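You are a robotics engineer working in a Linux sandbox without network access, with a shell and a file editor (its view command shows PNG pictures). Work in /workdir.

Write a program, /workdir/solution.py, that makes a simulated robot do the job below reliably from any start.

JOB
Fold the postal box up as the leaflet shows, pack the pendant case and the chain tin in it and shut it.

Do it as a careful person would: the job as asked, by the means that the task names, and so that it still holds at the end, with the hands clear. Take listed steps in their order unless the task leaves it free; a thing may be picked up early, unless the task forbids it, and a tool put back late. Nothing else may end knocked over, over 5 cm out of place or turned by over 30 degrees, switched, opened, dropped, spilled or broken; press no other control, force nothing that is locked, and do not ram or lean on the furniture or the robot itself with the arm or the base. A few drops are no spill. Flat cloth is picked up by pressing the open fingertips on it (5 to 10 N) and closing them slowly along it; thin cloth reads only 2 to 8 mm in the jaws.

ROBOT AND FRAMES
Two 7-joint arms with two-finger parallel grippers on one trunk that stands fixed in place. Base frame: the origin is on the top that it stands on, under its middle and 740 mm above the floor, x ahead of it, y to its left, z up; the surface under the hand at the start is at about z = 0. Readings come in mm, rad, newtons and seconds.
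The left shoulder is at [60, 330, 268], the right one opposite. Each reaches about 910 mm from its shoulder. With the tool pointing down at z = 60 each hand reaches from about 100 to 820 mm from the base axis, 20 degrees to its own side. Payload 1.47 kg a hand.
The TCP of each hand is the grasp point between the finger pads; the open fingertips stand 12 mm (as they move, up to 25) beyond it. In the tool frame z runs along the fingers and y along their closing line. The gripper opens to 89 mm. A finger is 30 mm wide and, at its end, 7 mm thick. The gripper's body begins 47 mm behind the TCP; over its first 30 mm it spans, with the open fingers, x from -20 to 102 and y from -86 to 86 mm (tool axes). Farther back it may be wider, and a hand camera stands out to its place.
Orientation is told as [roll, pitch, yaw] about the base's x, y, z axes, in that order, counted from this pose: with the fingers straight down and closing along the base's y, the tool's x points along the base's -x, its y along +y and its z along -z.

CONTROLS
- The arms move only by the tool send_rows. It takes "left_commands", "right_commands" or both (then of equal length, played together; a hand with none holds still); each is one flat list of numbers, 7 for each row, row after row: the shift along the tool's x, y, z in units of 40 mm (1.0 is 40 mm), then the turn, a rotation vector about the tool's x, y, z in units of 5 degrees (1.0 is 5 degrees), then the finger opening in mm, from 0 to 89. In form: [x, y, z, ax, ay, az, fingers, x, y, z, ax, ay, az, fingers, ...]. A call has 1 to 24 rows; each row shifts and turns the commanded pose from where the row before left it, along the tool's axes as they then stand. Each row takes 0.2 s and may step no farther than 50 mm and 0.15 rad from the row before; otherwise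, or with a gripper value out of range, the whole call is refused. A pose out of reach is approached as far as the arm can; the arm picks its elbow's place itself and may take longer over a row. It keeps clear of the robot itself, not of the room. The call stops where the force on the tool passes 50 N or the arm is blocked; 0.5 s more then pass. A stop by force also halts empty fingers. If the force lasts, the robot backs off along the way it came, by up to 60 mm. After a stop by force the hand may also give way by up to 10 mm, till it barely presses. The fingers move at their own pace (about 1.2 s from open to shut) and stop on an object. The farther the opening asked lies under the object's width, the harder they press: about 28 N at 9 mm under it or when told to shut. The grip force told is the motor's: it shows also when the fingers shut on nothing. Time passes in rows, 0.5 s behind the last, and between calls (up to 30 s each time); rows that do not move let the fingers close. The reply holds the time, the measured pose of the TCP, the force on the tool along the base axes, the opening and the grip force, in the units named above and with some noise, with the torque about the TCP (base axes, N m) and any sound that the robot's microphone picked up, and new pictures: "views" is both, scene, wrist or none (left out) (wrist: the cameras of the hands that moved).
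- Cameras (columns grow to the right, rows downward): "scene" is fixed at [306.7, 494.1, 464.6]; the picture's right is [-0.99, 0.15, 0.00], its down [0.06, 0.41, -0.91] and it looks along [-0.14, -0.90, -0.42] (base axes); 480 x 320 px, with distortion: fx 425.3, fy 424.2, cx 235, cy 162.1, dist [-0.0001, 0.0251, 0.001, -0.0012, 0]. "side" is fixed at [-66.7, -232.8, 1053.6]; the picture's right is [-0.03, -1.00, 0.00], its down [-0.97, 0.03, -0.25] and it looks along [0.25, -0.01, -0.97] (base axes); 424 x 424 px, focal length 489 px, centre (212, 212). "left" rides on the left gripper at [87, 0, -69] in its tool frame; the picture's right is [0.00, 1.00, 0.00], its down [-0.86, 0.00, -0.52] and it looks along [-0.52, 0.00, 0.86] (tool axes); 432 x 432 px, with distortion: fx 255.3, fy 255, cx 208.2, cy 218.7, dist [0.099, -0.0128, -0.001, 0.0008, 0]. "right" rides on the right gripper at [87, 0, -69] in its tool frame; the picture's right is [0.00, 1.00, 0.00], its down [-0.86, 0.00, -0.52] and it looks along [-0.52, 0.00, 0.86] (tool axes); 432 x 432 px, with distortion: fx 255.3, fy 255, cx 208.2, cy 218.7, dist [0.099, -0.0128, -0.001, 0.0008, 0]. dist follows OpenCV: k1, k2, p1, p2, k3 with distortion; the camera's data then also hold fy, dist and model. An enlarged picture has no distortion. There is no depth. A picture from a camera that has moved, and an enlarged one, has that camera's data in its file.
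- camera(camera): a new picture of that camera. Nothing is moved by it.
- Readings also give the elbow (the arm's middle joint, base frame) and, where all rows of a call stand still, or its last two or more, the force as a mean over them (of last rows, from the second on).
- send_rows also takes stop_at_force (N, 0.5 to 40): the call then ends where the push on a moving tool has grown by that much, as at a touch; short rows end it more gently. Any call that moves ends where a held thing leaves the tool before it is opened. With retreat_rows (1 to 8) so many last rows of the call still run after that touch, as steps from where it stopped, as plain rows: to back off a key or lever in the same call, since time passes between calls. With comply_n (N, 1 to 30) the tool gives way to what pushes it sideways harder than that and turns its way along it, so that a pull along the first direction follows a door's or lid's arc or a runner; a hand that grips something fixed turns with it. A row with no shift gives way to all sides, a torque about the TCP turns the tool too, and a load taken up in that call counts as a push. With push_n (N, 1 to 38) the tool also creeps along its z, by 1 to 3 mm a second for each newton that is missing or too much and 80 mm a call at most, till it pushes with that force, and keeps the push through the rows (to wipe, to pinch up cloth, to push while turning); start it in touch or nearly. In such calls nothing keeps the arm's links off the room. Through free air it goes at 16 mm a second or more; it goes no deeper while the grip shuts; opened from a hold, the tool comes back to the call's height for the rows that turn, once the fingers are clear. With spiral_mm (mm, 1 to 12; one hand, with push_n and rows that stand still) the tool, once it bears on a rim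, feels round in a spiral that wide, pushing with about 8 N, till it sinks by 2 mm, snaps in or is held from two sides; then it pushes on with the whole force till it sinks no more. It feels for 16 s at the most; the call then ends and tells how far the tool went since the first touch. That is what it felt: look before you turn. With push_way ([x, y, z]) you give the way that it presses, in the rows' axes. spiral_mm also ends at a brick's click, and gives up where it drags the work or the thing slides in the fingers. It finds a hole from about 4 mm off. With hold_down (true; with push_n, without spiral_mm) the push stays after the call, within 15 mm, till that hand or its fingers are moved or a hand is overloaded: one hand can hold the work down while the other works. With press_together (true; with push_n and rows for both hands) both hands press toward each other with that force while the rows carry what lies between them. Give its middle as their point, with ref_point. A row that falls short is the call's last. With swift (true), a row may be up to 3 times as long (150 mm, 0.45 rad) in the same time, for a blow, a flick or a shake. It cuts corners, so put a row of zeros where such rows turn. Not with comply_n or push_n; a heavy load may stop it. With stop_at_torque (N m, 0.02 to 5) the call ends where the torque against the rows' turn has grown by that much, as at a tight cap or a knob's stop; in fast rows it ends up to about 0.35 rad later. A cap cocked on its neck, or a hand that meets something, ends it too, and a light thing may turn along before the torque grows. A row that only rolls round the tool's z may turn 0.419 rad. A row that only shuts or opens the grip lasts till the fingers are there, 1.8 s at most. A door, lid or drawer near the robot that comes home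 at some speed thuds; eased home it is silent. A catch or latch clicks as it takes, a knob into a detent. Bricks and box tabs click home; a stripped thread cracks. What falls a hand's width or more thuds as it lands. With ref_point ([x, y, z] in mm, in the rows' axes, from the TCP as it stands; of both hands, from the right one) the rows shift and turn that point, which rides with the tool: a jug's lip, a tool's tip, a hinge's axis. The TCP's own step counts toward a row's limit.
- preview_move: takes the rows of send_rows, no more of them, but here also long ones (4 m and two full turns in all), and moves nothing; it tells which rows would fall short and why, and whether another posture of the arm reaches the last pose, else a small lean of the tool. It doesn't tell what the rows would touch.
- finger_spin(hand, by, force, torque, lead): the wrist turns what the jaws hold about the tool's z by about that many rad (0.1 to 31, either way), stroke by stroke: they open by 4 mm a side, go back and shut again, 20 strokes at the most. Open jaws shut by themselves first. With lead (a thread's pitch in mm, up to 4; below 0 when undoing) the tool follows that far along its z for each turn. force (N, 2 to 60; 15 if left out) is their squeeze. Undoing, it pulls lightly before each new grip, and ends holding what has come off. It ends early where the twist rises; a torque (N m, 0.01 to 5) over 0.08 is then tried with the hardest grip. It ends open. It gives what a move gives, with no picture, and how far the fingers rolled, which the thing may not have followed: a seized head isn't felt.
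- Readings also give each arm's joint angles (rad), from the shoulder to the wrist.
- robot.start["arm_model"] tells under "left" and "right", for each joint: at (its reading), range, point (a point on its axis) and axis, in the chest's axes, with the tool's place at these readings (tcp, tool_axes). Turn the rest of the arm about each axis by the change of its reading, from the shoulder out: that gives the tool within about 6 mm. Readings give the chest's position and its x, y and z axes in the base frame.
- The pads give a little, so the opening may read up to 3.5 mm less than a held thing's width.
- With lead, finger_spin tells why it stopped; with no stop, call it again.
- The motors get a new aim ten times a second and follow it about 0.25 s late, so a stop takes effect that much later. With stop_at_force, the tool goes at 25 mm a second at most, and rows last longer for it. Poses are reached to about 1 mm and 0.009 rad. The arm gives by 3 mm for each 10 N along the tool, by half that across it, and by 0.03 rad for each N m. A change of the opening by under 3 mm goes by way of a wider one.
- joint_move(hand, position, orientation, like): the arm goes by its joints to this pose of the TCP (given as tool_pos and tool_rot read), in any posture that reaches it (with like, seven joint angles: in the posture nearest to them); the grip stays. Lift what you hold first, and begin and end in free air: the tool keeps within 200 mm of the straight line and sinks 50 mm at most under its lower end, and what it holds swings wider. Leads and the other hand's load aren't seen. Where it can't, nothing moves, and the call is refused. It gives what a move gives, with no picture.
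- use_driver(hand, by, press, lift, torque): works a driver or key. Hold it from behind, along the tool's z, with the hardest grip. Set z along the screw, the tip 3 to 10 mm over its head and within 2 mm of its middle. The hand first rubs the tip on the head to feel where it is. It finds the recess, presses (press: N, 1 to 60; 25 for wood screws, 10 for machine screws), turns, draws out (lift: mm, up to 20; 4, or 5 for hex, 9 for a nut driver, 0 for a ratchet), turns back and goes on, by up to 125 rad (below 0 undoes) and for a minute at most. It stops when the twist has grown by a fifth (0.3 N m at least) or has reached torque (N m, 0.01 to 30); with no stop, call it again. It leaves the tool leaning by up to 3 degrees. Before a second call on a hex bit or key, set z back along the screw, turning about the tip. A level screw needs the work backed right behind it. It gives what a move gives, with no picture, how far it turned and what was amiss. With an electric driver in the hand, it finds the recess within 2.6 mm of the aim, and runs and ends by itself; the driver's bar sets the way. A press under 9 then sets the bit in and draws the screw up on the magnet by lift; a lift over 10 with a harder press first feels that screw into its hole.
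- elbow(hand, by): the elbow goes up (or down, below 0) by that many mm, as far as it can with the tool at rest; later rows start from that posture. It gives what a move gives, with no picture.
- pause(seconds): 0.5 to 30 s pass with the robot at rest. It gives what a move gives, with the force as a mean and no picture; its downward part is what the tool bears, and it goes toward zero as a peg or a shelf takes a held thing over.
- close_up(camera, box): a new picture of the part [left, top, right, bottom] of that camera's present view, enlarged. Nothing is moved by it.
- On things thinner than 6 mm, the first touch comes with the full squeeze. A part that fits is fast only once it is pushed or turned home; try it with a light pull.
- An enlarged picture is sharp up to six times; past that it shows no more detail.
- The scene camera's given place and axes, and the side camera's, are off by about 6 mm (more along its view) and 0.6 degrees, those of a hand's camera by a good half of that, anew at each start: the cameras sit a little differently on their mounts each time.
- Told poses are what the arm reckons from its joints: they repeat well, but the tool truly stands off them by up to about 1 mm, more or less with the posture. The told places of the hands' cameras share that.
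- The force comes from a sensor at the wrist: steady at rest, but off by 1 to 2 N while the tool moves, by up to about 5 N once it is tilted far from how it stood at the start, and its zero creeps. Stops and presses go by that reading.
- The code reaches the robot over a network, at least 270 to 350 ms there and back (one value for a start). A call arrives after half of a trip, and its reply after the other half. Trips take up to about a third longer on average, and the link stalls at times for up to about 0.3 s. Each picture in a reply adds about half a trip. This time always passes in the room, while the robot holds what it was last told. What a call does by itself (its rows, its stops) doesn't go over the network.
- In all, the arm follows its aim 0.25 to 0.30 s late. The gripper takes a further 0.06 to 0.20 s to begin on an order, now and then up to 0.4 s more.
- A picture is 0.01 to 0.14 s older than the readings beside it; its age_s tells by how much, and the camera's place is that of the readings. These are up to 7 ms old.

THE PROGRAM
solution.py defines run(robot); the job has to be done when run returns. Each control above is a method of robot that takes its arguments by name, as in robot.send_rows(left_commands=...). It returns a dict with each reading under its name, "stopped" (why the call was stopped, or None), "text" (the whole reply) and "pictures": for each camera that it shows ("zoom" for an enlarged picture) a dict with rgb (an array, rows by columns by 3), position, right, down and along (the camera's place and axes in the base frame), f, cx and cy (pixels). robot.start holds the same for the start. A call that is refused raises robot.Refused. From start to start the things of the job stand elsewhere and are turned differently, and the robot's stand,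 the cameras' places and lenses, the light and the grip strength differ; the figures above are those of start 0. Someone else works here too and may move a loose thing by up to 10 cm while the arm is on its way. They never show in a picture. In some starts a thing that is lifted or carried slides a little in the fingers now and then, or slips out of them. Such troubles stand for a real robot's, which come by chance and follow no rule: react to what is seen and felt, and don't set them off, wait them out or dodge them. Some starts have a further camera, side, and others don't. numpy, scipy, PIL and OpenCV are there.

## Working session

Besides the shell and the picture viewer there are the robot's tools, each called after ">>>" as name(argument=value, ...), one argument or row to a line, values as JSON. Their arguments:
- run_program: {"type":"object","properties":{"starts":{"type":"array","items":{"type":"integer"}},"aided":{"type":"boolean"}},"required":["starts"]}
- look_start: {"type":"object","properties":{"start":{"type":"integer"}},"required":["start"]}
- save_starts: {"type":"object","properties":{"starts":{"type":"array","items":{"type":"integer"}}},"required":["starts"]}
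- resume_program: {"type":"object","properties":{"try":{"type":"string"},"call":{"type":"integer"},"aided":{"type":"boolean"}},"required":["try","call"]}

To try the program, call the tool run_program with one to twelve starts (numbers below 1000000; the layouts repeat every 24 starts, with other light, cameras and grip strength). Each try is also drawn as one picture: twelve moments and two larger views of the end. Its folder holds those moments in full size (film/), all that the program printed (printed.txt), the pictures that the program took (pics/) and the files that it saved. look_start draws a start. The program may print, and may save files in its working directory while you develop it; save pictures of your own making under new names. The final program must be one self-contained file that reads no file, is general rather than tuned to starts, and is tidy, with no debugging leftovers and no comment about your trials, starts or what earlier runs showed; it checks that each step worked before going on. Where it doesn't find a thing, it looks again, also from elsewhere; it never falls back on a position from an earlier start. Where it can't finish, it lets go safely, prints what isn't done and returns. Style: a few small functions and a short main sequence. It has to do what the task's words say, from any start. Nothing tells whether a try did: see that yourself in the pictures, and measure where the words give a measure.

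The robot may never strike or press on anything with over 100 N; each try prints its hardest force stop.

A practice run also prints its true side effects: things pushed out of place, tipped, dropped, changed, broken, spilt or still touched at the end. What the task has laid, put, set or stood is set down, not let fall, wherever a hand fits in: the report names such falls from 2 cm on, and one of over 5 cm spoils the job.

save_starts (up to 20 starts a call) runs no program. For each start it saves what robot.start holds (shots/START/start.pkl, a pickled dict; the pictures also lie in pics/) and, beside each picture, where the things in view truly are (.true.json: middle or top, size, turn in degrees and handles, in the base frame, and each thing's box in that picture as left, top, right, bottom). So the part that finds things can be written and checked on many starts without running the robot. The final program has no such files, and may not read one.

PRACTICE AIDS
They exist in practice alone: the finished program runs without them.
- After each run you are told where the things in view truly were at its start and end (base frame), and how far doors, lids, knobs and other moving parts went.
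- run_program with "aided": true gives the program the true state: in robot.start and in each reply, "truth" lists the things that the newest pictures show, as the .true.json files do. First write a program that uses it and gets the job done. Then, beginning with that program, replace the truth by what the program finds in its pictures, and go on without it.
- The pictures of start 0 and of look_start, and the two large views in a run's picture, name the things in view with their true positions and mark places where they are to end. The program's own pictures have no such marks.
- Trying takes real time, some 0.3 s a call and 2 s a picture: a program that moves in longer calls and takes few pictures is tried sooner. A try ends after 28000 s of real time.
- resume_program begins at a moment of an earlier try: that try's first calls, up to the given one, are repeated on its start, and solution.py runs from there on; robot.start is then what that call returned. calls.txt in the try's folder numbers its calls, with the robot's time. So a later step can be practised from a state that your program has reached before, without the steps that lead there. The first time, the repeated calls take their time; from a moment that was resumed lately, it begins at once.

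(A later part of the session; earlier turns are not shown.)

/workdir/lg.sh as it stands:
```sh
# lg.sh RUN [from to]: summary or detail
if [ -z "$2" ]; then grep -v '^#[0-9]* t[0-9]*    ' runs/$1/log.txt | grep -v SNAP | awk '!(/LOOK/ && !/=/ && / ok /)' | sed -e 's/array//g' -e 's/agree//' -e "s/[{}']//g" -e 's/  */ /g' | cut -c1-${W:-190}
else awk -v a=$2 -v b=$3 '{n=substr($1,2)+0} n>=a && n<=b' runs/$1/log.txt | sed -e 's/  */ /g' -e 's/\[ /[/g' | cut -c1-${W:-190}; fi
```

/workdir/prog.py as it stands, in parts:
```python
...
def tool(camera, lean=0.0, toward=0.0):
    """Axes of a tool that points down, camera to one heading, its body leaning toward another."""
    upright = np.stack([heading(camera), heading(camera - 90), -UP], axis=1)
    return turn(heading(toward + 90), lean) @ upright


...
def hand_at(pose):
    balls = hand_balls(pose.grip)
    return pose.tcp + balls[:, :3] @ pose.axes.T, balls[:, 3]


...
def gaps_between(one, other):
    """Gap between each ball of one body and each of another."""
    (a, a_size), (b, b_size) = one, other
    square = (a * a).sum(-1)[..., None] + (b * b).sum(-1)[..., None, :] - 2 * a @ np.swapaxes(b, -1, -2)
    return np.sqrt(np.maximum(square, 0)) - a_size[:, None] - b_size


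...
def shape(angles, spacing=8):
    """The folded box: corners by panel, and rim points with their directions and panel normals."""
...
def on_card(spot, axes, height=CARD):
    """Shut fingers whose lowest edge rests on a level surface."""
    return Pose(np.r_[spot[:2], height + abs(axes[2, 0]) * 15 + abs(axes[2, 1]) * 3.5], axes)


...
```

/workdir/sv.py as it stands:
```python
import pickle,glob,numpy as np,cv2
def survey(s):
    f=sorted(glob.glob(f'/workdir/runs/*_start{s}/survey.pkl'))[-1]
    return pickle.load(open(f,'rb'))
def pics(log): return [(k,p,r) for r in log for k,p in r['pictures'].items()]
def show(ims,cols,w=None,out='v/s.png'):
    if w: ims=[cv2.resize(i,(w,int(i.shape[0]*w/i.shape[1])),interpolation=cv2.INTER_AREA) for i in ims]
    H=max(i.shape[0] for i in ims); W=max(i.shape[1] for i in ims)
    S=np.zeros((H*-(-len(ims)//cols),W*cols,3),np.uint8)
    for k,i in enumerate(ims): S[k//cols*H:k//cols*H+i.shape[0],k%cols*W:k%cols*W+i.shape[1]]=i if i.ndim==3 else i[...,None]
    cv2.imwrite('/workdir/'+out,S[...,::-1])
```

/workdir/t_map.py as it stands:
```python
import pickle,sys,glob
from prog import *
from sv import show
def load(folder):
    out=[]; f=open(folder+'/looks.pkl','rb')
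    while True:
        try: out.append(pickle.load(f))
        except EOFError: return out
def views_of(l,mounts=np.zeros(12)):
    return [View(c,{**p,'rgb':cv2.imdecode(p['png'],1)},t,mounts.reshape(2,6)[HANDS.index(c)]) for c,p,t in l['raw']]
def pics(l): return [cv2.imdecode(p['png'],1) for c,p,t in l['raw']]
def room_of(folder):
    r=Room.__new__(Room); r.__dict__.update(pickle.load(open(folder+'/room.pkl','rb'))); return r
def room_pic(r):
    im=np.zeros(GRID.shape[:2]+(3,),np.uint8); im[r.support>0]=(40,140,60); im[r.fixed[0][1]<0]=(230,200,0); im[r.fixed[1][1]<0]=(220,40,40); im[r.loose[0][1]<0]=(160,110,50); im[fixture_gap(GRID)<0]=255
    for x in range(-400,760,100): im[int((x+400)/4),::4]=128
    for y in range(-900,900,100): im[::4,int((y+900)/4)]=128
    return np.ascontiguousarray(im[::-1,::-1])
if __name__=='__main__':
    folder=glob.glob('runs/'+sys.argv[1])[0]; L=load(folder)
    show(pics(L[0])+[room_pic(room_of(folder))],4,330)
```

```bash
cd /workdir; ./lg.sh 035_start3 393 410; echo; W=150 ./lg.sh 035_start17 | tail -n +24 | head -32
```

```text
#393 t780 LOOK 2 ok [319.9 162.7 365.5] err [0.9 1.5 0.1] agree 111 9 
#393 t780 ACT raise_back {} left {'lean': 35, 'side': 1}
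#394 t782 se r [-0.6 -55.3 114.8] F[0.2 0.2 0. ] g0.0 e1 
#395 t784 se r [0.4 -55.8 71.5] F[0.9 0.6 0.3] g0.0 e0 
#396 t786 se r [0.3 -54.6 63.2] F[-1.1 -1.8 22.4] g0.0 e15 
#397 t786 se l [82.2 229.9 114.8] F[0.1 -0.1 -0.1] g36.4 e0 r [0.3 -54.6 63.2] F[-1.1 -1.8 22.3] g0.0 e15 
#398 t788 se l [81.5 230.1 64.9] F[0.4 -0. 0. ] g36.4 e1 r [0.3 -54.5 63.1] F[-1.2 -1.6 22.4] g0.0 e15 
#399 t790 se l [81.9 202.9 16.7] F[0.2 0.3 0. ] g36.4 e0 r [0.3 -54.5 63.1] F[-1.1 -1.4 22.2] g0.0 e15 
#400 t792 se l [81.1 202.2 16.6] F[-1.9 -0.7 -0.2] g2.9 e1 r [0.4 -54.4 63.1] F[-0.9 -0.9 22.1] g0.0 e15 
#401 t797 se l [82.7 128.3 123. ] F[2.5 7.9 -1.3] g3.1 e4 q3=0.7 r [0.8 -62.3 62.4] F[-3.1 -13.3 26.7] g0.0 e14 
#402 t799 se l [82.4 95.5 132.3] F[3.6 7.6 -1. ] g3.1 e4 q3=0.9 r [0.9 -63.8 62.3] F[-3.7 -16. 27.8] g0.0 e15 
#403 t802 se l [82.7 155.3 101.3] F[-1.6 -6.3 0.1] g2.9 e3 q3=0.4 r [1.4 -53.6 62.9] F[2.7 2.1 19.3] g0.0 e15 
#404 t804 se l [82.4 155.5 100.7] F[-0.1 -0.3 0. ] g35.9 e3 q3=0.4 r [1.1 -54.3 62.9] F[2.1 0.8 20.2] g0.0 e15 
#405 t806 se l [81.5 152.8 190.8] F[-0.5 0.1 -0.6] g35.9 e1 q3=0.4 r [0.9 -54.2 62.9] F[1.4 0.9 20.3] g0.0 e15 
#406 t807 se r [-0.1 -55.2 75.1] F[0.8 0.7 -0.1] g0.0 e0 
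#407 t809 se r [0. -113.5 156. ] F[0.5 0.4 -0.6] g0.0 e1 
#410 t809 LOOK 2 ok [320.1 166.7 364.9] err [1. -0.3 0.2] agree 146 20 bw=14/-1 lid=0/20 flap=56/44
#410 t809 !! Short the back wall is not folded far enough

#284 t592 LOOK 2 ok [336.7 31.9 387.3] err [-0.8 -1. -0.2] 168 4 rbe=85/30 ls=75/90 lbe=84/70 lw=90/96
#288 t597 ACT fold_wing side: 1 left lean: 32, toward: 0, distance: 110, camera: 0
#309 t634 LOOK 2 ok [337.5 32.6 387.6] err [ 0.3 -0.8 0.1] 134 7 rbe=85/30 rw=90/97 ls=77/90 lbe=84/70
#313 t648 LOOK 2 FAIL [337.5 32.6 387.6] err [nan nan nan] 
#319 t663 ACT slide left pose: ([ 0. , -68.2, 28. ]), places: ([ 43.8, 44. , 337.6])
#328 t675 LOOK 2 FAIL [339. 33.3 387.5] err [nan nan nan] 
#338 t695 ACT raise_back left lean: 35, side: 1
#356 t725 LOOK 2 ok [356.2 113.4 724.3] err [ 1. -2. -0.4] 125 22 bw=18/-2 lid=0/26 rbe=85/31
#356 t725 !! Short the back wall is not folded far enough
#362 t732 LOOK 2 FAIL [356.3 114.1 724.1] err [nan nan nan] 
#372 t752 ACT raise_back left lean: 35, side: 1
#390 t781 LOOK 2 ok [356.2 136.8 723.1] err [ 1. -2. -1.1] 147 30 bw=27/-2 lid=0/28 rbe=85/31 rw=104/90
#394 t789 SPOT (chain tin, ([ 248., -284., 0.]), [246.0, -286.0, 18.0], -21.0) last None
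#400 t799 SPOT (chain tin, ([ 244., -284., 0.]), [246.0, -286.0, 18.0], -21.0) last [ 244. -284. 0.]
#400 t799 !! Moved the chain tin has been moved
#402 t799 LOOK 2 FAIL [356.2 136.8 723.1] err [nan nan nan] 
#410 t812 SPOT (chain tin, ([ 244., -284., 0.]), [246.0, -286.0, 18.0], -21.0) last None
#415 t820 SPOT (chain tin, ([ 244., -284., 0.]), [246.0, -286.0, 18.0], -21.0) last [ 244. -284. 0.]
#415 t820 !! Moved the chain tin has been moved
#417 t820 LOOK 2 FAIL [356.8 135.2 723.9] err [nan nan nan] 
#425 t833 SPOT (chain tin, ([ 244., -284., 0.]), [246.0, -286.0, 18.0], -21.0) last None
#430 t840 SPOT (chain tin, ([ 244., -284., 0.]), [246.0, -286.0, 18.0], -21.0) last [ 244. -284. 0.]
#430 t840 !! Moved the chain tin has been moved
#432 t840 LOOK 2 FAIL [357.2 134.3 723.9] err [nan nan nan] 
#440 t852 SPOT (chain tin, ([ 244., -284., 0.]), [246.0, -286.0, 18.0], -21.0) last None
#445 t860 SPOT (chain tin, ([ 244., -284., 0.]), [246.0, -286.0, 18.0], -21.0) last [ 244. -284. 0.]
#445 t860 !! Moved the chain tin has been moved
#447 t860 LOOK 2 FAIL [357.1 134.3 723.8] err [nan nan nan] 
#455 t872 SPOT (chain tin, ([ 244., -284., 0.]), [246.0, -286.0, 18.0], -21.0) last None
#460 t881 SPOT (chain tin, ([ 244., -284., 0.]), [246.0, -286.0, 18.0], -21.0) last [ 244. -284. 0.]
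#460 t881 !! Moved the chain tin has been moved
#462 t881 LOOK 2 FAIL [356.9 134.3 723.9] err [nan nan nan] 
```

```bash
cd /workdir; grep -n "def raise_back\|def back" -A32 pl.py | head -90; grep -n "back" proto19.py | head -20
```

```text
101:    def wing(b,g,back=0):
103:        return J.P(np.array([82,71.6+131*np.cos(a)-15.5*np.sin(a),1.5+131*np.sin(a)+15.5*np.cos(a)])-back*R[:,2],R,g)
```

```bash
cd /workdir; sed -n 88,125p pl.py; ls runs/030* runs/031*; grep -n -i "back\|wing" runs/030*/printed.txt | head -20; ls runs/035_start3/film
```

```text
            s.go(h,[s.L(h,(*s.A.cmd[h],s.A.grip[h]),e)],step=4,log=True)
    def hold(s,h,uv,R,F):
        low=max(abs(R[2,0])*15,abs(R[2,1])*3.5); at=s.P([*uv,3+low],R)
        s.over(h,at); s.go(h,[s.P([*uv,3+low+6],R)])
        s.go(h,[at,s.L(h,at,F)],step=4,log=True); s.press(h,F,4)
        s.held=(h,uv,R,low)
    def unhold(s,up=100):
        h,uv,R,low=s.held
        s.go(h,[s.P([*uv,3+low+1],R),s.P([*uv,3+low+12],R),s.P(np.r_[uv,15+low]-R[:,2]*(up-15),R)])
    def tip(s,h):
        p,R=read_pose(s.A.r,h); B=rz(s.yaw); return B.T@(p+R[:,2]*TL(s.A.r[h+'_opening'])-s.c),B.T@s.A.r[h+'_force']
    def lift(s,h,hinge,out,w,x,N=11,to=38,second=True):
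        o=dirv(out); R=ori(out+x); H=np.r_[hinge,0.]; up=np.array([0,0,1.])
        at=lambda r,z:s.P(H+o*(r+15.5)+[0,0,z],R)
        s.over(h,at(w+8,12)); s.go(h,[at(w+8,10)]); s.go(h,[s.L(h,at(w+8,0),5*up)],step=4,log=True)
        t,F=s.tip(h); z0=t[2] if F[2]>1.5 else t[2]-1
        s.go(h,[s.L(h,at(w+4,z0),2.5*up),s.L(h,at(w,z0),2.5*up+1.5*o),s.L(h,at(w,z0),2.5*up+N*o)],step=4,log=True)
        s.press(h,2.5*up+N*o)
        t,F=s.tip(h); d=(t-H)@o-15.5-w
        s.c=s.c+rz(s.yaw)@o*d
        e=s.A.cmd[h][0]-s.L(h,at(w,z0),F)[0]; T=210/w; way=[]
        for t in np.radians(np.linspace(0,to,9)[1:]):
            rad=o*np.cos(t)+up*np.sin(t); tan=up*np.cos(t)-o*np.sin(t)
            p,Rr,g=s.L(h,at(w*np.cos(t)+1.5*np.sin(t),z0+w*np.sin(t)),N*rad-T*tan); way.append((p+e,Rr,g))
        s.go(h,way,log=True)
        z=w*np.sin(np.radians(to))
        if not second:
            s.go(h,[at(w*np.cos(np.radians(to))+4,z-4),at(w+6,z-15)],step=8); return at
        s.go(h,[at(w*.85+4,z-4),at(w+6,z-12),at(w+6,3),s.L(h,at(w-1,3),7*o)],step=6,log=True)
        s.go(h,[s.L(h,at(w*.92,12),7*o),s.L(h,at(w*.75,21),5*o),at(w*.4,25),at(0,26)],step=6,log=True)
        return at
    def overfold(s,at,top,rr=34):
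        return [at(rr*np.cos(t)-1.5*np.sin(t),1.5+rr*np.sin(t)-1.5*np.cos(t)) for t in np.radians(np.r_[125:top:15,top])]
    def pinch(s,h,uv,R,z=24,g=50):
        s.over(h,s.P([*uv,z],R,g)); s.go(h,[s.P([*uv,65],R,g)]); s.go(h,[s.P([*uv,z],R,g)],step=10)
        s.go(h,[s.P([*uv,z],R,0)],log=True); s.pin=(h,uv,R,z,g)
    def unpinch(s):
        h,uv,R,z,g=s.pin
runs/030_start19:
calls.txt
film
film.png
pics
printed.txt
rec.pkl
solution.py

runs/031_start19:
calls.txt
film
film.png
pics
printed.txt
rec.pkl
solution.py
00_0s.png
01_53s.png
02_101s.png
03_169s.png
04_233s.png
05_351s.png
06_455s.png
07_580s.png
08_647s.png
09_728s.png
10_810s.png
11_887s.png
```

```bash
cd /workdir; grep -n "def wing" -B14 -A22 proto19.py | cut -c1-200; head -24 runs/030_start19/printed.txt | cut -c1-220
```

```text
87-    def Bat(v,z,lean):
88-        R=ori(-90,lean,-90); return J.P(np.array([0,v,z])+15.5*R[:,0],R)
89-    def Aat(v,z,lean,g):
90-        l=np.radians(lean); return J.P([0,v+g/2*np.cos(l),z-g/2*np.sin(l)],ori(0,lean,90),g)
91-    prof=np.array([(0,0),(3,0),(6,3),(13,10)])
92-    def on(H,r,ang,lean,g,dirn=None):
93-        a=np.radians(ang); d=np.array([np.cos(a),np.sin(a)]); n=np.array([np.sin(a),-np.cos(a)]); l=np.radians(lean)
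94-        pr=prof@np.array([[-np.cos(l),np.sin(l)],[np.sin(l),np.cos(l)]])
95-        k=3 if ang<60 else np.argmin(pr@n)
96-        return Aat(*(np.array(H)+r*d+1.5*n-pr[k]),lean,g)
97-    J.abort=True
98-    K=Bat(-68.2+31*np.cos(np.radians(35)),54.6+31*np.sin(np.radians(35)),35); F=[0,-1,22]
99-    J.over(B_,K); J.go(B_,[(K[0]+[0,0,8],*K[1:])]); J.go(B_,[K,J.L(B_,K,F)],step=4,log=True); J.press(B_,F,3)
100-    H0,H1=(71.6,1.5),(71.6,52.6)
101:    def wing(b,g,back=0):
102-        a=np.radians(b); R=ori(90,30-b*.8,90)
103-        return J.P(np.array([82,71.6+131*np.cos(a)-15.5*np.sin(a),1.5+131*np.sin(a)+15.5*np.cos(a)])-back*R[:,2],R,g)
104-    J.over(A_,wing(0,36,60),z=100); J.go(A_,[wing(0,36,55)]); J.go(A_,[wing(0,36)],step=10,log=True); J.go(A_,[wing(0,0)],log=True)
105-    J.go(A_,[wing(b,0) for b in range(5,31,5)],step=8,log=True); J.look()
106-    J.go(A_,[wing(b,0) for b in range(35,76,5)],step=12,log=True); J.look()
107-    J.go(A_,[wing(b,0) for b in (65,55,42)],step=15,log=True); J.go(A_,[wing(42,36)]); J.go(A_,[wing(42,36,70)],step=20); J.look('left')
108-    S=on(H0,250,30,38,80)
109-    J.go(A_,[(J.A.cmd[A_][0]+[0,60,60],None,80)]); J.over(A_,S,z=170); J.go(A_,[S,on(H0,195,27,38,80),on(H0,171,30,38,80)],step=15,log=True); J.look()
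110-    J.go(A_,[on(H0,r,a,38,80) for r,a in ((171,42),(170,55),(168,68))],step=10,log=True); J.look()
111-    J.go(A_,[on(H0,167,82,38,80),on(H1,113,97,38,80),on(H1,106,112,38,80)],step=10,log=True); J.look()
112-    J.go(A_,[on(H1,97,127,38,80),on(H1,88,137,38,80)],step=6,log=True); J.look()
113-    J.go(B_,[K,(K[0]+[0,0,4],*K[1:]),Bat(-115,80,35),Bat(-120,125,35)],step=10,log=True); J.look()
114-    def lid(e):
115-        lean=min(38,e+15); l=np.radians(lean); v=73.6-80*np.cos(l); a=np.radians(e)
116-        return Aat(v,52.6+(1.5+(71.6-v)*np.sin(a))/np.cos(a),lean,80)
117-    J.go(A_,[J.L(A_,lid(32),[0,1,2])],step=6,log=True); J.look()
118-    J.go(A_,[J.L(A_,lid(25),[0,1,2])],step=6,log=True); J.look()
119-    def fl(e,f,d,lean):
120-        a=np.radians(180-e); b=a+np.radians(f)
121-        return Bat(*(np.array(H1)+133.1*np.array([np.cos(a),np.sin(a)])+d*np.array([np.cos(b),np.sin(b)])+1.5*np.array([np.sin(b),-np.cos(b)])),lean)
122-    J.go(B_,[fl(25,25,36,35)],step=10)
123-    J.go(B_,[fl(25,45,34,35),J.L(B_,fl(25,62,33,33),[0,-1,1]),J.L(B_,fl(25,80,33,28),[0,-3,1])],step=5,log=True); J.look()
resume check 585.7 None []
!! posture 93 left [1.1, -0.4, -0.04, 2.81, 0.17, 0.5, 2.62]
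  [284]  [ 320.7 -136.1] 0.1 tilt 0 fw=89 iw=91 lbe=84 lfe=90 llw=84 ls=90 rbe=85 rfe=90 rs=90 wt=88
  [285]  [ 319.7 -136.9] 0.1 tilt 0 fw=89 iw=91 lbe=84 lfe=90 llw=84 ls=90 flap=46 rbe=85 rs=90 wt=88
#289 t606 r tip[ -0.2 -54.5  61.8] F[-0.8 -0.5 19.4] g0.0  
#293 t614 l tip[ 82.3 202.5  16.8] F[-0.8  0.   1.2] g35.8 r tip[ -0.2 -54.4  61.8] F[-1.  -0.4 19.3] g0.0  
#294 t616 l tip[ 82.4 202.6  16.6] F[-0.5 -0.2  1.1] g2.9 r tip[ -0.2 -54.4  61.8] F[-0.9 -0.4 19.7] g0.0  
#295 t619 l tip[ 83.1 181.8  78.8] F[ 0.9  6.6 -0.8] g3.2 r tip[ -0.3 -56.   61.9] F[-1.4 -4.7 19.8] g0.0  
  [296]  [ 320.2 -137.2] 0.0 tilt 2 bw=25 lbe=84 llw=84 lid=-1 flap=46 rbe=85 rlw=90
#297 t624 l tip[ 83.3  94.3 131.6] F[ 1.6  3.3 -1. ] g3.2 r tip[ -0.8 -54.4  62. ] F[-1.  -1.7 19.1] g0.0  
  [298]  [ 320.6 -137.6] -0.4 tilt 0 bw=77 lbe=89 llw=84 lid=-8 flap=46 rbe=89 rlw=89
#299 t627 l tip[ 82.3 157.7 100.5] F[ 1.1 -0.4 -0.4] g3.2 r tip[ -0.9 -54.1  62. ] F[-0.7 -2.1 19.4] g0.0  
  [302]  [ 320.6 -137.6] -0.4 tilt 0 bw=29 lbe=84 flap=46 rbe=85 rlw=90
#305 t640 l tip[  0.2 255.3  45.3] F[-0.7  0.6  1.5] g80.0 r tip[ -0.9 -54.   62. ] F[-0.8 -0.7 19.4] g0.0  
  [306]  [ 320.6 -137.6] -0.4 tilt 0 lbe=84 llw=84 lid=1 flap=48 rbe=85 rlw=90
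#307 t644 l tip[ -0.1 170.9 116.5] F[-0.5  0.5  0.9] g80.0 r tip[ -0.9 -54.1  61.9] F[-0.6 -0.8 19.4] g0.0  
  [308]  [ 320.6 -137.6] -0.4 tilt 0 bw=65 lbe=88 llw=84 lid=5 flap=46 rbe=88 rlw=90
#309 t648 l tip[ -0.2  66.8 124.9] F[-1.1  1.6  1.1] g80.0 r tip[ -0.9 -54.4  62. ] F[-0.6 -2.2 19.6] g0.0  
  [310]  [ 320.6 -137.6] -0.4 tilt 0 bw=90 lbe=90 llw=84 lid=21 flap=46 rbe=90 rlw=90
#311 t651 l tip[ 0.3 41.9 88.9] F[-0.4  0.6  2.9] g80.3 r tip[ -0.8 -54.   61.9] F[-0.7 -0.9 19.1] g0.0  
  [312]  [ 320.6 -137.6] -0.4 tilt 0 bw=90 lbe=90 llw=86 lid=46 flap=46 rbe=90 rlw=90
#313 t655 r tip[  -0.8 -132.6  116.3] F[-0.3 -0.6  0.3] g0.0  
  [314]  [ 320.6 -137.6] -0.4 tilt 0 bw=90 lbe=90 llw=86 lid=46 flap=46 rbe=90 rlw=90
#315 t658 l tip[-0.2 41.4 67.9] F[-0.   0.4  3.3] g80.6  
```

```bash
cd /workdir; W=150 ./lg.sh 035_start14 | cut -d' ' -f1,3- | head -36; echo; W=150 ./lg.sh 035_start17 | cut -d' ' -f1,3- | head -23; W=150 ./lg.sh 035_start3 233 246
```

```text
#12 SPOT (pendant case, ([ 272., -248., 81.]), [271.0, -249.0, 19.0], -110.0) (chain tin, ([ 184., -216., 0.]), [183.0, -217.0, 18.0], -110.0) las
#18 ACT fold_side side: 1 left lean: 22, toward: -45, distance: 108, camera: 0, along: -35
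#36 LOOK 2 ok [248.7 96.3 55.7] err [ 0.8 -0.3 0. ] 189 5 rs=93/92 rfe=-32/-33 rbe=-31/-33
#40 ACT slide right pose: ([86.5, 0. , 30. ]), places: ([-53.2, -62.3, 37.8])
#54 ACT fold_side side: -1 right lean: 22, toward: -45, distance: 108, camera: 0, along: -35
#73 LOOK 2 ok [267.8 16.6 92.9] err [ 0.2 -1. -0.2] 205 3 ls=93/91 lfe=-29/-30 lbe=-31/-30
#78 ACT fold_ear side: -1, end: 1 left lean: 15, camera: 30
#94 LOOK 2 ok [267.8 14.4 92.9] err [-0.8 -1.1 -0.4] 198 9 lbe=85/85
#101 ACT fold_ear side: 1, end: 1 right lean: 15, camera: -30
#117 LOOK 2 ok [266.4 16.3 92.9] err [0.9 0.1 0. ] 186 7 rbe=85/85
#122 ACT fold_ear side: 1, end: -1 right lean: 15, camera: 60
#138 LOOK 2 ok [264.8 15. 92.8] err [-0. 0.1 -0.5] 194 12 rfe=85/83 rbe=85/66
#144 ACT fold_ear side: -1, end: -1 left lean: 15, camera: -30
#160 LOOK 2 ok [264.5 15.4 92.4] err [-0. -0.9 -0.5] 121 16 rbe=85/66 lfe=85/84 lbe=85/70
#166 ACT slide right pose: ([-86.5, 0. , 30. ]), places: ([ 58.2, -64.3, 270. ])
#181 ACT raise_front right lean: 27, camera: 0
#199 LOOK 2 ok [326.4 73.2 362. ] err [ 1.6 0.4 -0.2] 107 3 fw=29/17 wt=11/55 iw=11/3 rbe=85/67 lbe=85/70
#203 ACT roll_front right lean: 27, camera: 0, flip: 0
#216 !! Upset the fingers do not hold what they should
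#222 LOOK 2 ok [322.7 77.4 361.7] err [-0.5 4.1 -0.3] 69 10 fw=24/16 wt=42/92 iw=90/3 rbe=85/67 lbe=85/70
#226 ACT roll_front right lean: 35, camera: 0, flip: 0
#239 !! Upset the fingers do not hold what they should
#244 LOOK 2 ok [320.7 74.1 361.5] err [-0.1 -0.3 -0.2] 85 7 fw=24/17 wt=75/94 iw=90/3 rbe=85/67 lbe=85/70
#248 ACT slide right pose: ([ 0. , -68.2, 28. ]), places: ([-16.5, 139.6, 7.5])
#257 LOOK 2 FAIL [320.9 75. 361.5] err [nan nan nan] 
#266 ACT slide right pose: ([ 0. , -68.2, 28. ]), places: ([-16.3, 139.6, 7.6])
#275 LOOK 2 FAIL [321.8 71.2 361. ] err [nan nan nan] 
#284 ACT slide right pose: ([ 0. , -68.2, 28. ]), places: ([-17.4, 159.3, 7.6])
#293 LOOK 2 FAIL [322.8 48.4 360.7] err [nan nan nan] 
#302 ACT slide right pose: ([ 0. , -68.2, 28. ]), places: ([-15.9, 199.8, 7.5])
#311 LOOK 2 FAIL [322.8 24.2 361. ] err [nan nan nan] 
#320 ACT slide right pose: ([ 0. , -68.2, 28. ]), places: ([-16.4, 199.7, 7.5])
#329 LOOK 2 FAIL [322.9 24.3 360.9] err [nan nan nan] 
#338 ACT slide right pose: ([ 0. , -68.2, 28. ]), places: ([-16.4, 200.1, 7.5])
#347 LOOK 2 FAIL [323. 23.9 360.9] err [nan nan nan] 
#356 ACT slide right pose: ([ 0. , -68.2, 28. ]), places: ([-15.9, 200. , 7.6])

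#12 SPOT (pendant case, ([ 280., -204., 69.]), [279.0, -198.0, 19.0], -21.0) (chain tin, ([ 248., -284., 0.]), [246.0, -286.0, 18.0], -21.0) last 
#18 ACT fold_side side: 1 right lean: 25, toward: -85, distance: 130, camera: 0, along: 35
#37 LOOK 2 ok [179.2 119.8 -61.2] err [ 0.2 1.3 -0.1] 206 27 rs=92/92 rfe=-32/-32 rbe=-32/-32
#41 ACT slide left pose: ([86.5, 0. , 30. ]), places: ([110.4, 75.9, 157.5])
#56 ACT fold_side side: -1 right lean: 22, toward: -45, distance: 108, camera: 0, along: 0
#75 LOOK 2 ok [301.5 60.6 96. ] err [ 0.5 -1. -0.3] 184 4 ls=92/91 lfe=-29/-28 lbe=-29/-28
#80 ACT fold_ear side: 1, end: 1 right lean: 25, camera: 0
#96 LOOK 2 ok [299.9 57.8 95.6] err [-1.4 1.2 -0.3] 161 33 rfe=-31/-14 rbe=85/86
#102 ACT fold_ear side: -1, end: 1 left lean: 15, camera: 60
#118 LOOK 2 ok [302.2 58.5 95.8] err [-0.4 -1.2 -0.2] 147 11 rfe=-31/-14 lbe=85/84
#123 ACT fold_ear side: 1, end: -1 left lean: 25, camera: 60
#139 LOOK 2 ok [300.3 58.6 95.2] err [ 0.5 -1.2 -0.4] 180 16 rfe=78/83 rbe=85/30
#143 ACT fold_ear side: -1, end: -1 left lean: 15, camera: 60
#159 LOOK 2 ok [299.7 58.4 95.2] err [ 0.1 -1.4 0.1] 74 13 rbe=85/30 lfe=85/84 lbe=85/70
#164 ACT slide right pose: ([-86.5, 0. , 30. ]), places: ([ 54.9, -66.3, 270.3])
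#179 ACT raise_front right lean: 27, camera: 0
#196 LOOK 2 ok [361.3 117.4 364.7] err [ 1.5 -0.2 -0.3] 115 7 fw=38/39 wt=0/9 iw=13/1 rbe=85/30 lbe=84/70
#200 ACT roll_front right lean: 27, camera: 0, flip: 0
#225 LOOK 2 ok [359.2 111.3 364.7] err [ 1.7 -3.2 -0.3] 126 10 fw=93/90 wt=90/95 iw=90/85 rfe=76/90 rbe=85/30 lbe=84/70
#229 ACT fold_flap left lean: 20, toward: 0, distance: 80, camera: 0
#245 LOOK 2 ok [357.6 113.2 364.9] err [ 0.6 -0.9 -0.2] 155 14 flap=44/45 rbe=85/30 lbe=84/70
#250 ACT slide left pose: ([ 0. , -68.2, 28. ]), places: ([-27.3, -76.6, 22.6])
#264 ACT fold_wing side: -1 right lean: 32, toward: 0, distance: 110, camera: 0
#233 t470 se r [-0.4 36.1 115.4] F[-1.1 -0.5 -0.1] g0.0 e1 
#234 t472 se r [-0.4 36.4 17.9] F[-0.8 -0.2 0.3] g0.0 e1 
#235 t475 se r [-0.3 36. 10.5] F[0.7 6.9 33.8] g0.0 e30 
#236 t476 se l [-0.2 -206.3 150.4] F[-0.1 -0.3 0.1] g49.9 e0 r [-0.3 35.9 10.5] F[0.8 6.5 33.8] g0.0 e30 
#237 t478 se l [-0.2 -206.4 49.5] F[0.2 -0.4 0.1] g49.9 e0 r [-0.3 35.9 10.5] F[0.7 6.8 33.8] g0.0 e30 
#238 t484 se l [0.2 -129.6 69.9] F[-0.6 -0.9 -0.2] g49.7 e1 r [-0.4 35.8 10.6] F[-0.3 4.4 32.8] g0.0 e30 
#239 t490 se l [-0.2 -57.2 41.3] F[0. 0.1 3.1] g43.9 e1 r [-0.4 35.7 10.6] F[-0.5 4.3 32.5] g0.0 e30 
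#240 t491 se l [-0.4 -57.8 35.9] F[0.6 -0.5 4.1] g43.9 e1 q3=0.3 r [-0.4 35.7 10.6] F[-0.3 4.2 32.4] g0.0 e30 
#241 t493 se r [-0.4 7. 11. ] F[-0.8 0.5 2.1] g0.0 e1 
#242 t496 se r [-0.4 7.2 10.6] F[-0.4 1.8 30.2] g0.0 e29 
#243 t499 se l [-0.9 -63.6 13.4] F[-3.4 4.5 -0.1] g22.9 e2 q3=0.5 r [-0.2 6.9 10.6] F[-0.1 1.1 30.1] g0.0 e29 
#244 t501 se l [-0.7 -67.7 15. ] F[1. 2.1 6.6] g15.1 e1 q3=0.5 r [0. 6.7 10.6] F[-0.6 -0.2 28.9] g0.0 e29 
#245 t502 se l [-0.8 -68.4 15.1] F[-1.9 0.3 2.2] g13.5 e1 q3=0.5 r [-0. 6.6 10.6] F[-0.2 0.8 30. ] g0.0 e29 
#245 t502 !! Upset the fingers do not hold what they should
#246 t504 se l [-0. -68.7 14.8] F[0.4 0.1 0. ] g38.0 e1 q3=0.5 r [-0. 6.6 10.6] F[-0.4 0.6 30.1] g0.0 e29 
```

```bash
cd /workdir; for a in "3 195 204" "7 181 190" "14 187 196" "17 185 193" "19 204 213"; do set -- $a; echo == $1; W=200 ./lg.sh 035_start$1 $2 $3 | awk '{print}' | python3 -c "
import sys,re
for l in sys.stdin:
    m=re.findall(r'([lr]) \[([^\]]*)\] F\[([^\]]*)\]',l)
    w=[x for x in m if float(x[1].split()[1])<-50]; h=[x for x in m if float(x[1].split()[1])>0]
    if w: print(l.split()[0],w[0][1],'F',w[0][2],'| hold v',h[0][1].split()[1] if h else '')
"; done; grep -h -A5 "ACT slide" runs/035_start{1,3,7,17}/log.txt | grep -o " g[0-9]\.[0-9] " | sort | uniq -c
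```

```text
== 3
#195 0.8 -201.4 -0.7 F 0.8 1. 5.1 | hold v 35.5
#196 0.4 -192.6 -0.8 F -0.3 -4.6 4.9 | hold v 35.5
#197 0.4 -192.6 -0.7 F 0.5 -8. 3.7 | hold v 35.5
#198 0.4 -163.9 69.3 F -1.8 -4. 1.7 | hold v 35.5
#199 -0. -200.9 4.2 F 0.4 0.5 0.3 | hold v 35.5
#200 0.4 -111.4 43.9 F -0.2 -1.7 1.1 | hold v 35.5
#201 -0.4 -93.9 44.4 F -0.2 -2.3 1.2 | hold v 35.5
#202 -0.3 -185.3 149.3 F 0.4 0.3 -0.3 | hold v 35.5
== 7
#181 -0.9 -203.5 0.  F -0.9 -1.3 4.9 | hold v 35.9
#182 -1.7 -192.6 -0.3 F 0.4 -5.2 1.5 | hold v 35.9
#183 -1.7 -192.6 -0.3 F 0.1 -7.3 2.4 | hold v 35.9
#184 -2.7 -163.3 71.1 F 0.1 -0.5 0.2 | hold v 35.9
#185 -0.4 -200.6 3.4 F 0.3 -0.4 0.2 | hold v 35.9
#186 0.4 -109.1 49.4 F 0.6 -0.5 4.6 | hold v 36.
#187 0.1 -93. 45.3 F 0.2 -1.4 2.3 | hold v 36.
#188 -0.6 -185.8 148.5 F 0. -0.4 -0.2 | hold v 36.
== 14
#187 -0.4 -202.5 10.3 F -0.2 0.3 0.3 | hold v 36.4
#188 -1.5 -203.2 -0.3 F -1.6 -1.1 6.2 | hold v 36.4
#189 0.2 -194.3 -0.4 F -1.2 -6.4 3.5 | hold v 36.4
#190 0.1 -165.4 71.2 F 0.2 0.2 0.  | hold v 36.4
#191 -0.5 -201.7 3.8 F 0. 0.1 0.3 | hold v 36.3
#192 0.5 -115.4 45.4 F -0.1 -4.9 2.6 | hold v 36.4
#193 1. -98.5 48.2 F -0.3 -9.5 9.  | hold v 36.4
#194 -0.1 -186.9 150.  F 0.3 0.2 0.  | hold v 36.3
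== 17
#185 -0.5 -202.5 -0.5 F -1.2 0.3 5.1 | hold v 35.5
#186 -0.1 -193.6 -0.3 F -0.1 -6.1 2.9 | hold v 35.5
#187 -0.7 -166.5 69.9 F -1. -3.6 1.5 | hold v 35.5
#188 0.1 -202. 3.5 F -0. 0.9 0.2 | hold v 35.4
#189 -0.2 -112.3 45.3 F -0. -1.3 1.1 | hold v 35.4
#190 -0.4 -94.8 44.8 F 0. -2. 0.9 | hold v 35.4
#191 -0.4 -185.9 149.8 F -0.3 0.8 0.  | hold v 35.3
== 19
#204 0.5 -201.5 0.  F 1.2 1.2 5.7 | hold v 36.1
#205 0.2 -194.7 0.  F 1.5 -7. 4.6 | hold v 36.1
#206 0.1 -194.7 0.1 F -0.7 -8.8 3.1 | hold v 36.1
#207 0.4 -165.8 70.1 F -0.4 -4.9 2.6 | hold v 36.1
#208 -0.3 -202.1 3.9 F -0.1 0.2 0.4 | hold v 36.
#209 -0.7 -116.2 46.  F 0. -5.2 2.6 | hold v 36.
#210 -0.5 -100.2 48.9 F 0.4 -5.3 5.  | hold v 36.
#211 -0.1 -186.8 149.4 F -0. 0.6 0.1 | hold v 36.
     22  g2.9 
      4  g3.0 
      4  g9.6 
```

```bash
cd /workdir; cat > t_hold.py <<'E'
from prog import *
def gap(pose,angles):
    pts=shape(angles,6)[1]; pts=pts[pts[:,2]>8]
    return gaps_between(hand_at(pose),(pts,np.zeros(len(pts)))).min()
A={'right side':90,'right front ear':-30,'right back ear':-30}
for d in (108,130):
  for lean,toward in ((20, 0), (0, 0), (22, 45), (25, 85), (32, 0)):
    print(d,lean,toward,[int(gap(on_card(np.array([-86.5+d,0,0]),tool(camera,lean,toward)),A)) for camera in (0, 45, -45, 90, -90, 130, -130)])
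A={'right side':90,'left side':90,**{f'{a} {b} ear':85 for a in('left','right') for b in ('front','back')}}
print([(v,l,int(gap(on_card((0,v),tool(90,l,90)),A))) for v in (36,7) for l in (27,35)])
A.update({'front wall':90,'wall top':90,'inner wall':90})
for v in (-10,10):
  for lean,toward in ((20, 0), (0, 0), (22, 45), (25, 85), (32, 0)):
    print(v,lean,toward,[int(gap(on_card((0,v),tool(-90+camera,lean,-90+toward)),A)) for camera in (0, 45, -45, 90, -90, 130, -130)])
E
python3 t_hold.py; cat > t_l.py <<'E'
from t_map import *
L=load('runs/035_start17'); ls=[l for l in L if l['n'] in (394,400) and 'things' in l]
ims=[]
for l in ls:
    for v,p in zip(views_of(l),pics(l)): ims+=[p,(v.bright*255).astype(np.uint8)]; print(v.camera,v.position)
show(ims,6,300)
E
python3 t_l.py
```

```text
108 20 0 [18, 1, 1, -9, -9, 0, 0]
108 0 0 [34, 23, 23, 14, 14, 21, 21]
108 22 45 [16, -3, 4, -3, -3, 3, 6]
108 25 85 [26, 1, 18, 11, 11, 16, 22]
108 32 0 [4, -9, -9, -9, -9, -11, -11]
130 20 0 [5, -13, -13, -10, -10, -13, -13]
130 0 0 [24, 3, 3, -3, -3, 2, 2]
130 22 45 [5, -5, -15, -12, -12, -18, -6]
130 25 85 [10, -1, -3, -4, -4, -4, 6]
130 32 0 [-5, -9, -9, 1, 1, -7, -7]
[(36, 27, 1), (36, 35, -2), (7, 27, 17), (7, 35, 9)]
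-10 20 0 [13, -7, -7, -17, -17, -10, -10]
-10 0 0 [34, 13, 13, 5, 5, 11, 11]
-10 22 45 [10, 0, -4, -12, -12, -6, -1]
-10 25 85 [6, 1, 8, 2, 2, 5, 11]
-10 32 0 [3, -18, -18, -9, -9, -18, -18]
10 20 0 [19, 8, 8, 0, 0, 8, 8]
10 0 0 [29, 26, 26, 23, 23, 25, 25]
10 22 45 [17, -6, 9, 5, 5, 9, 14]
10 25 85 [6, 0, 8, 16, 19, 5, 11]
10 32 0 [7, -4, -4, -10, -10, -6, -6]
right [ 217.9 -334.8  220.2]
left [ 335.9 -283.4  324.5]
right [ 202.3 -464.9  342.7]
```

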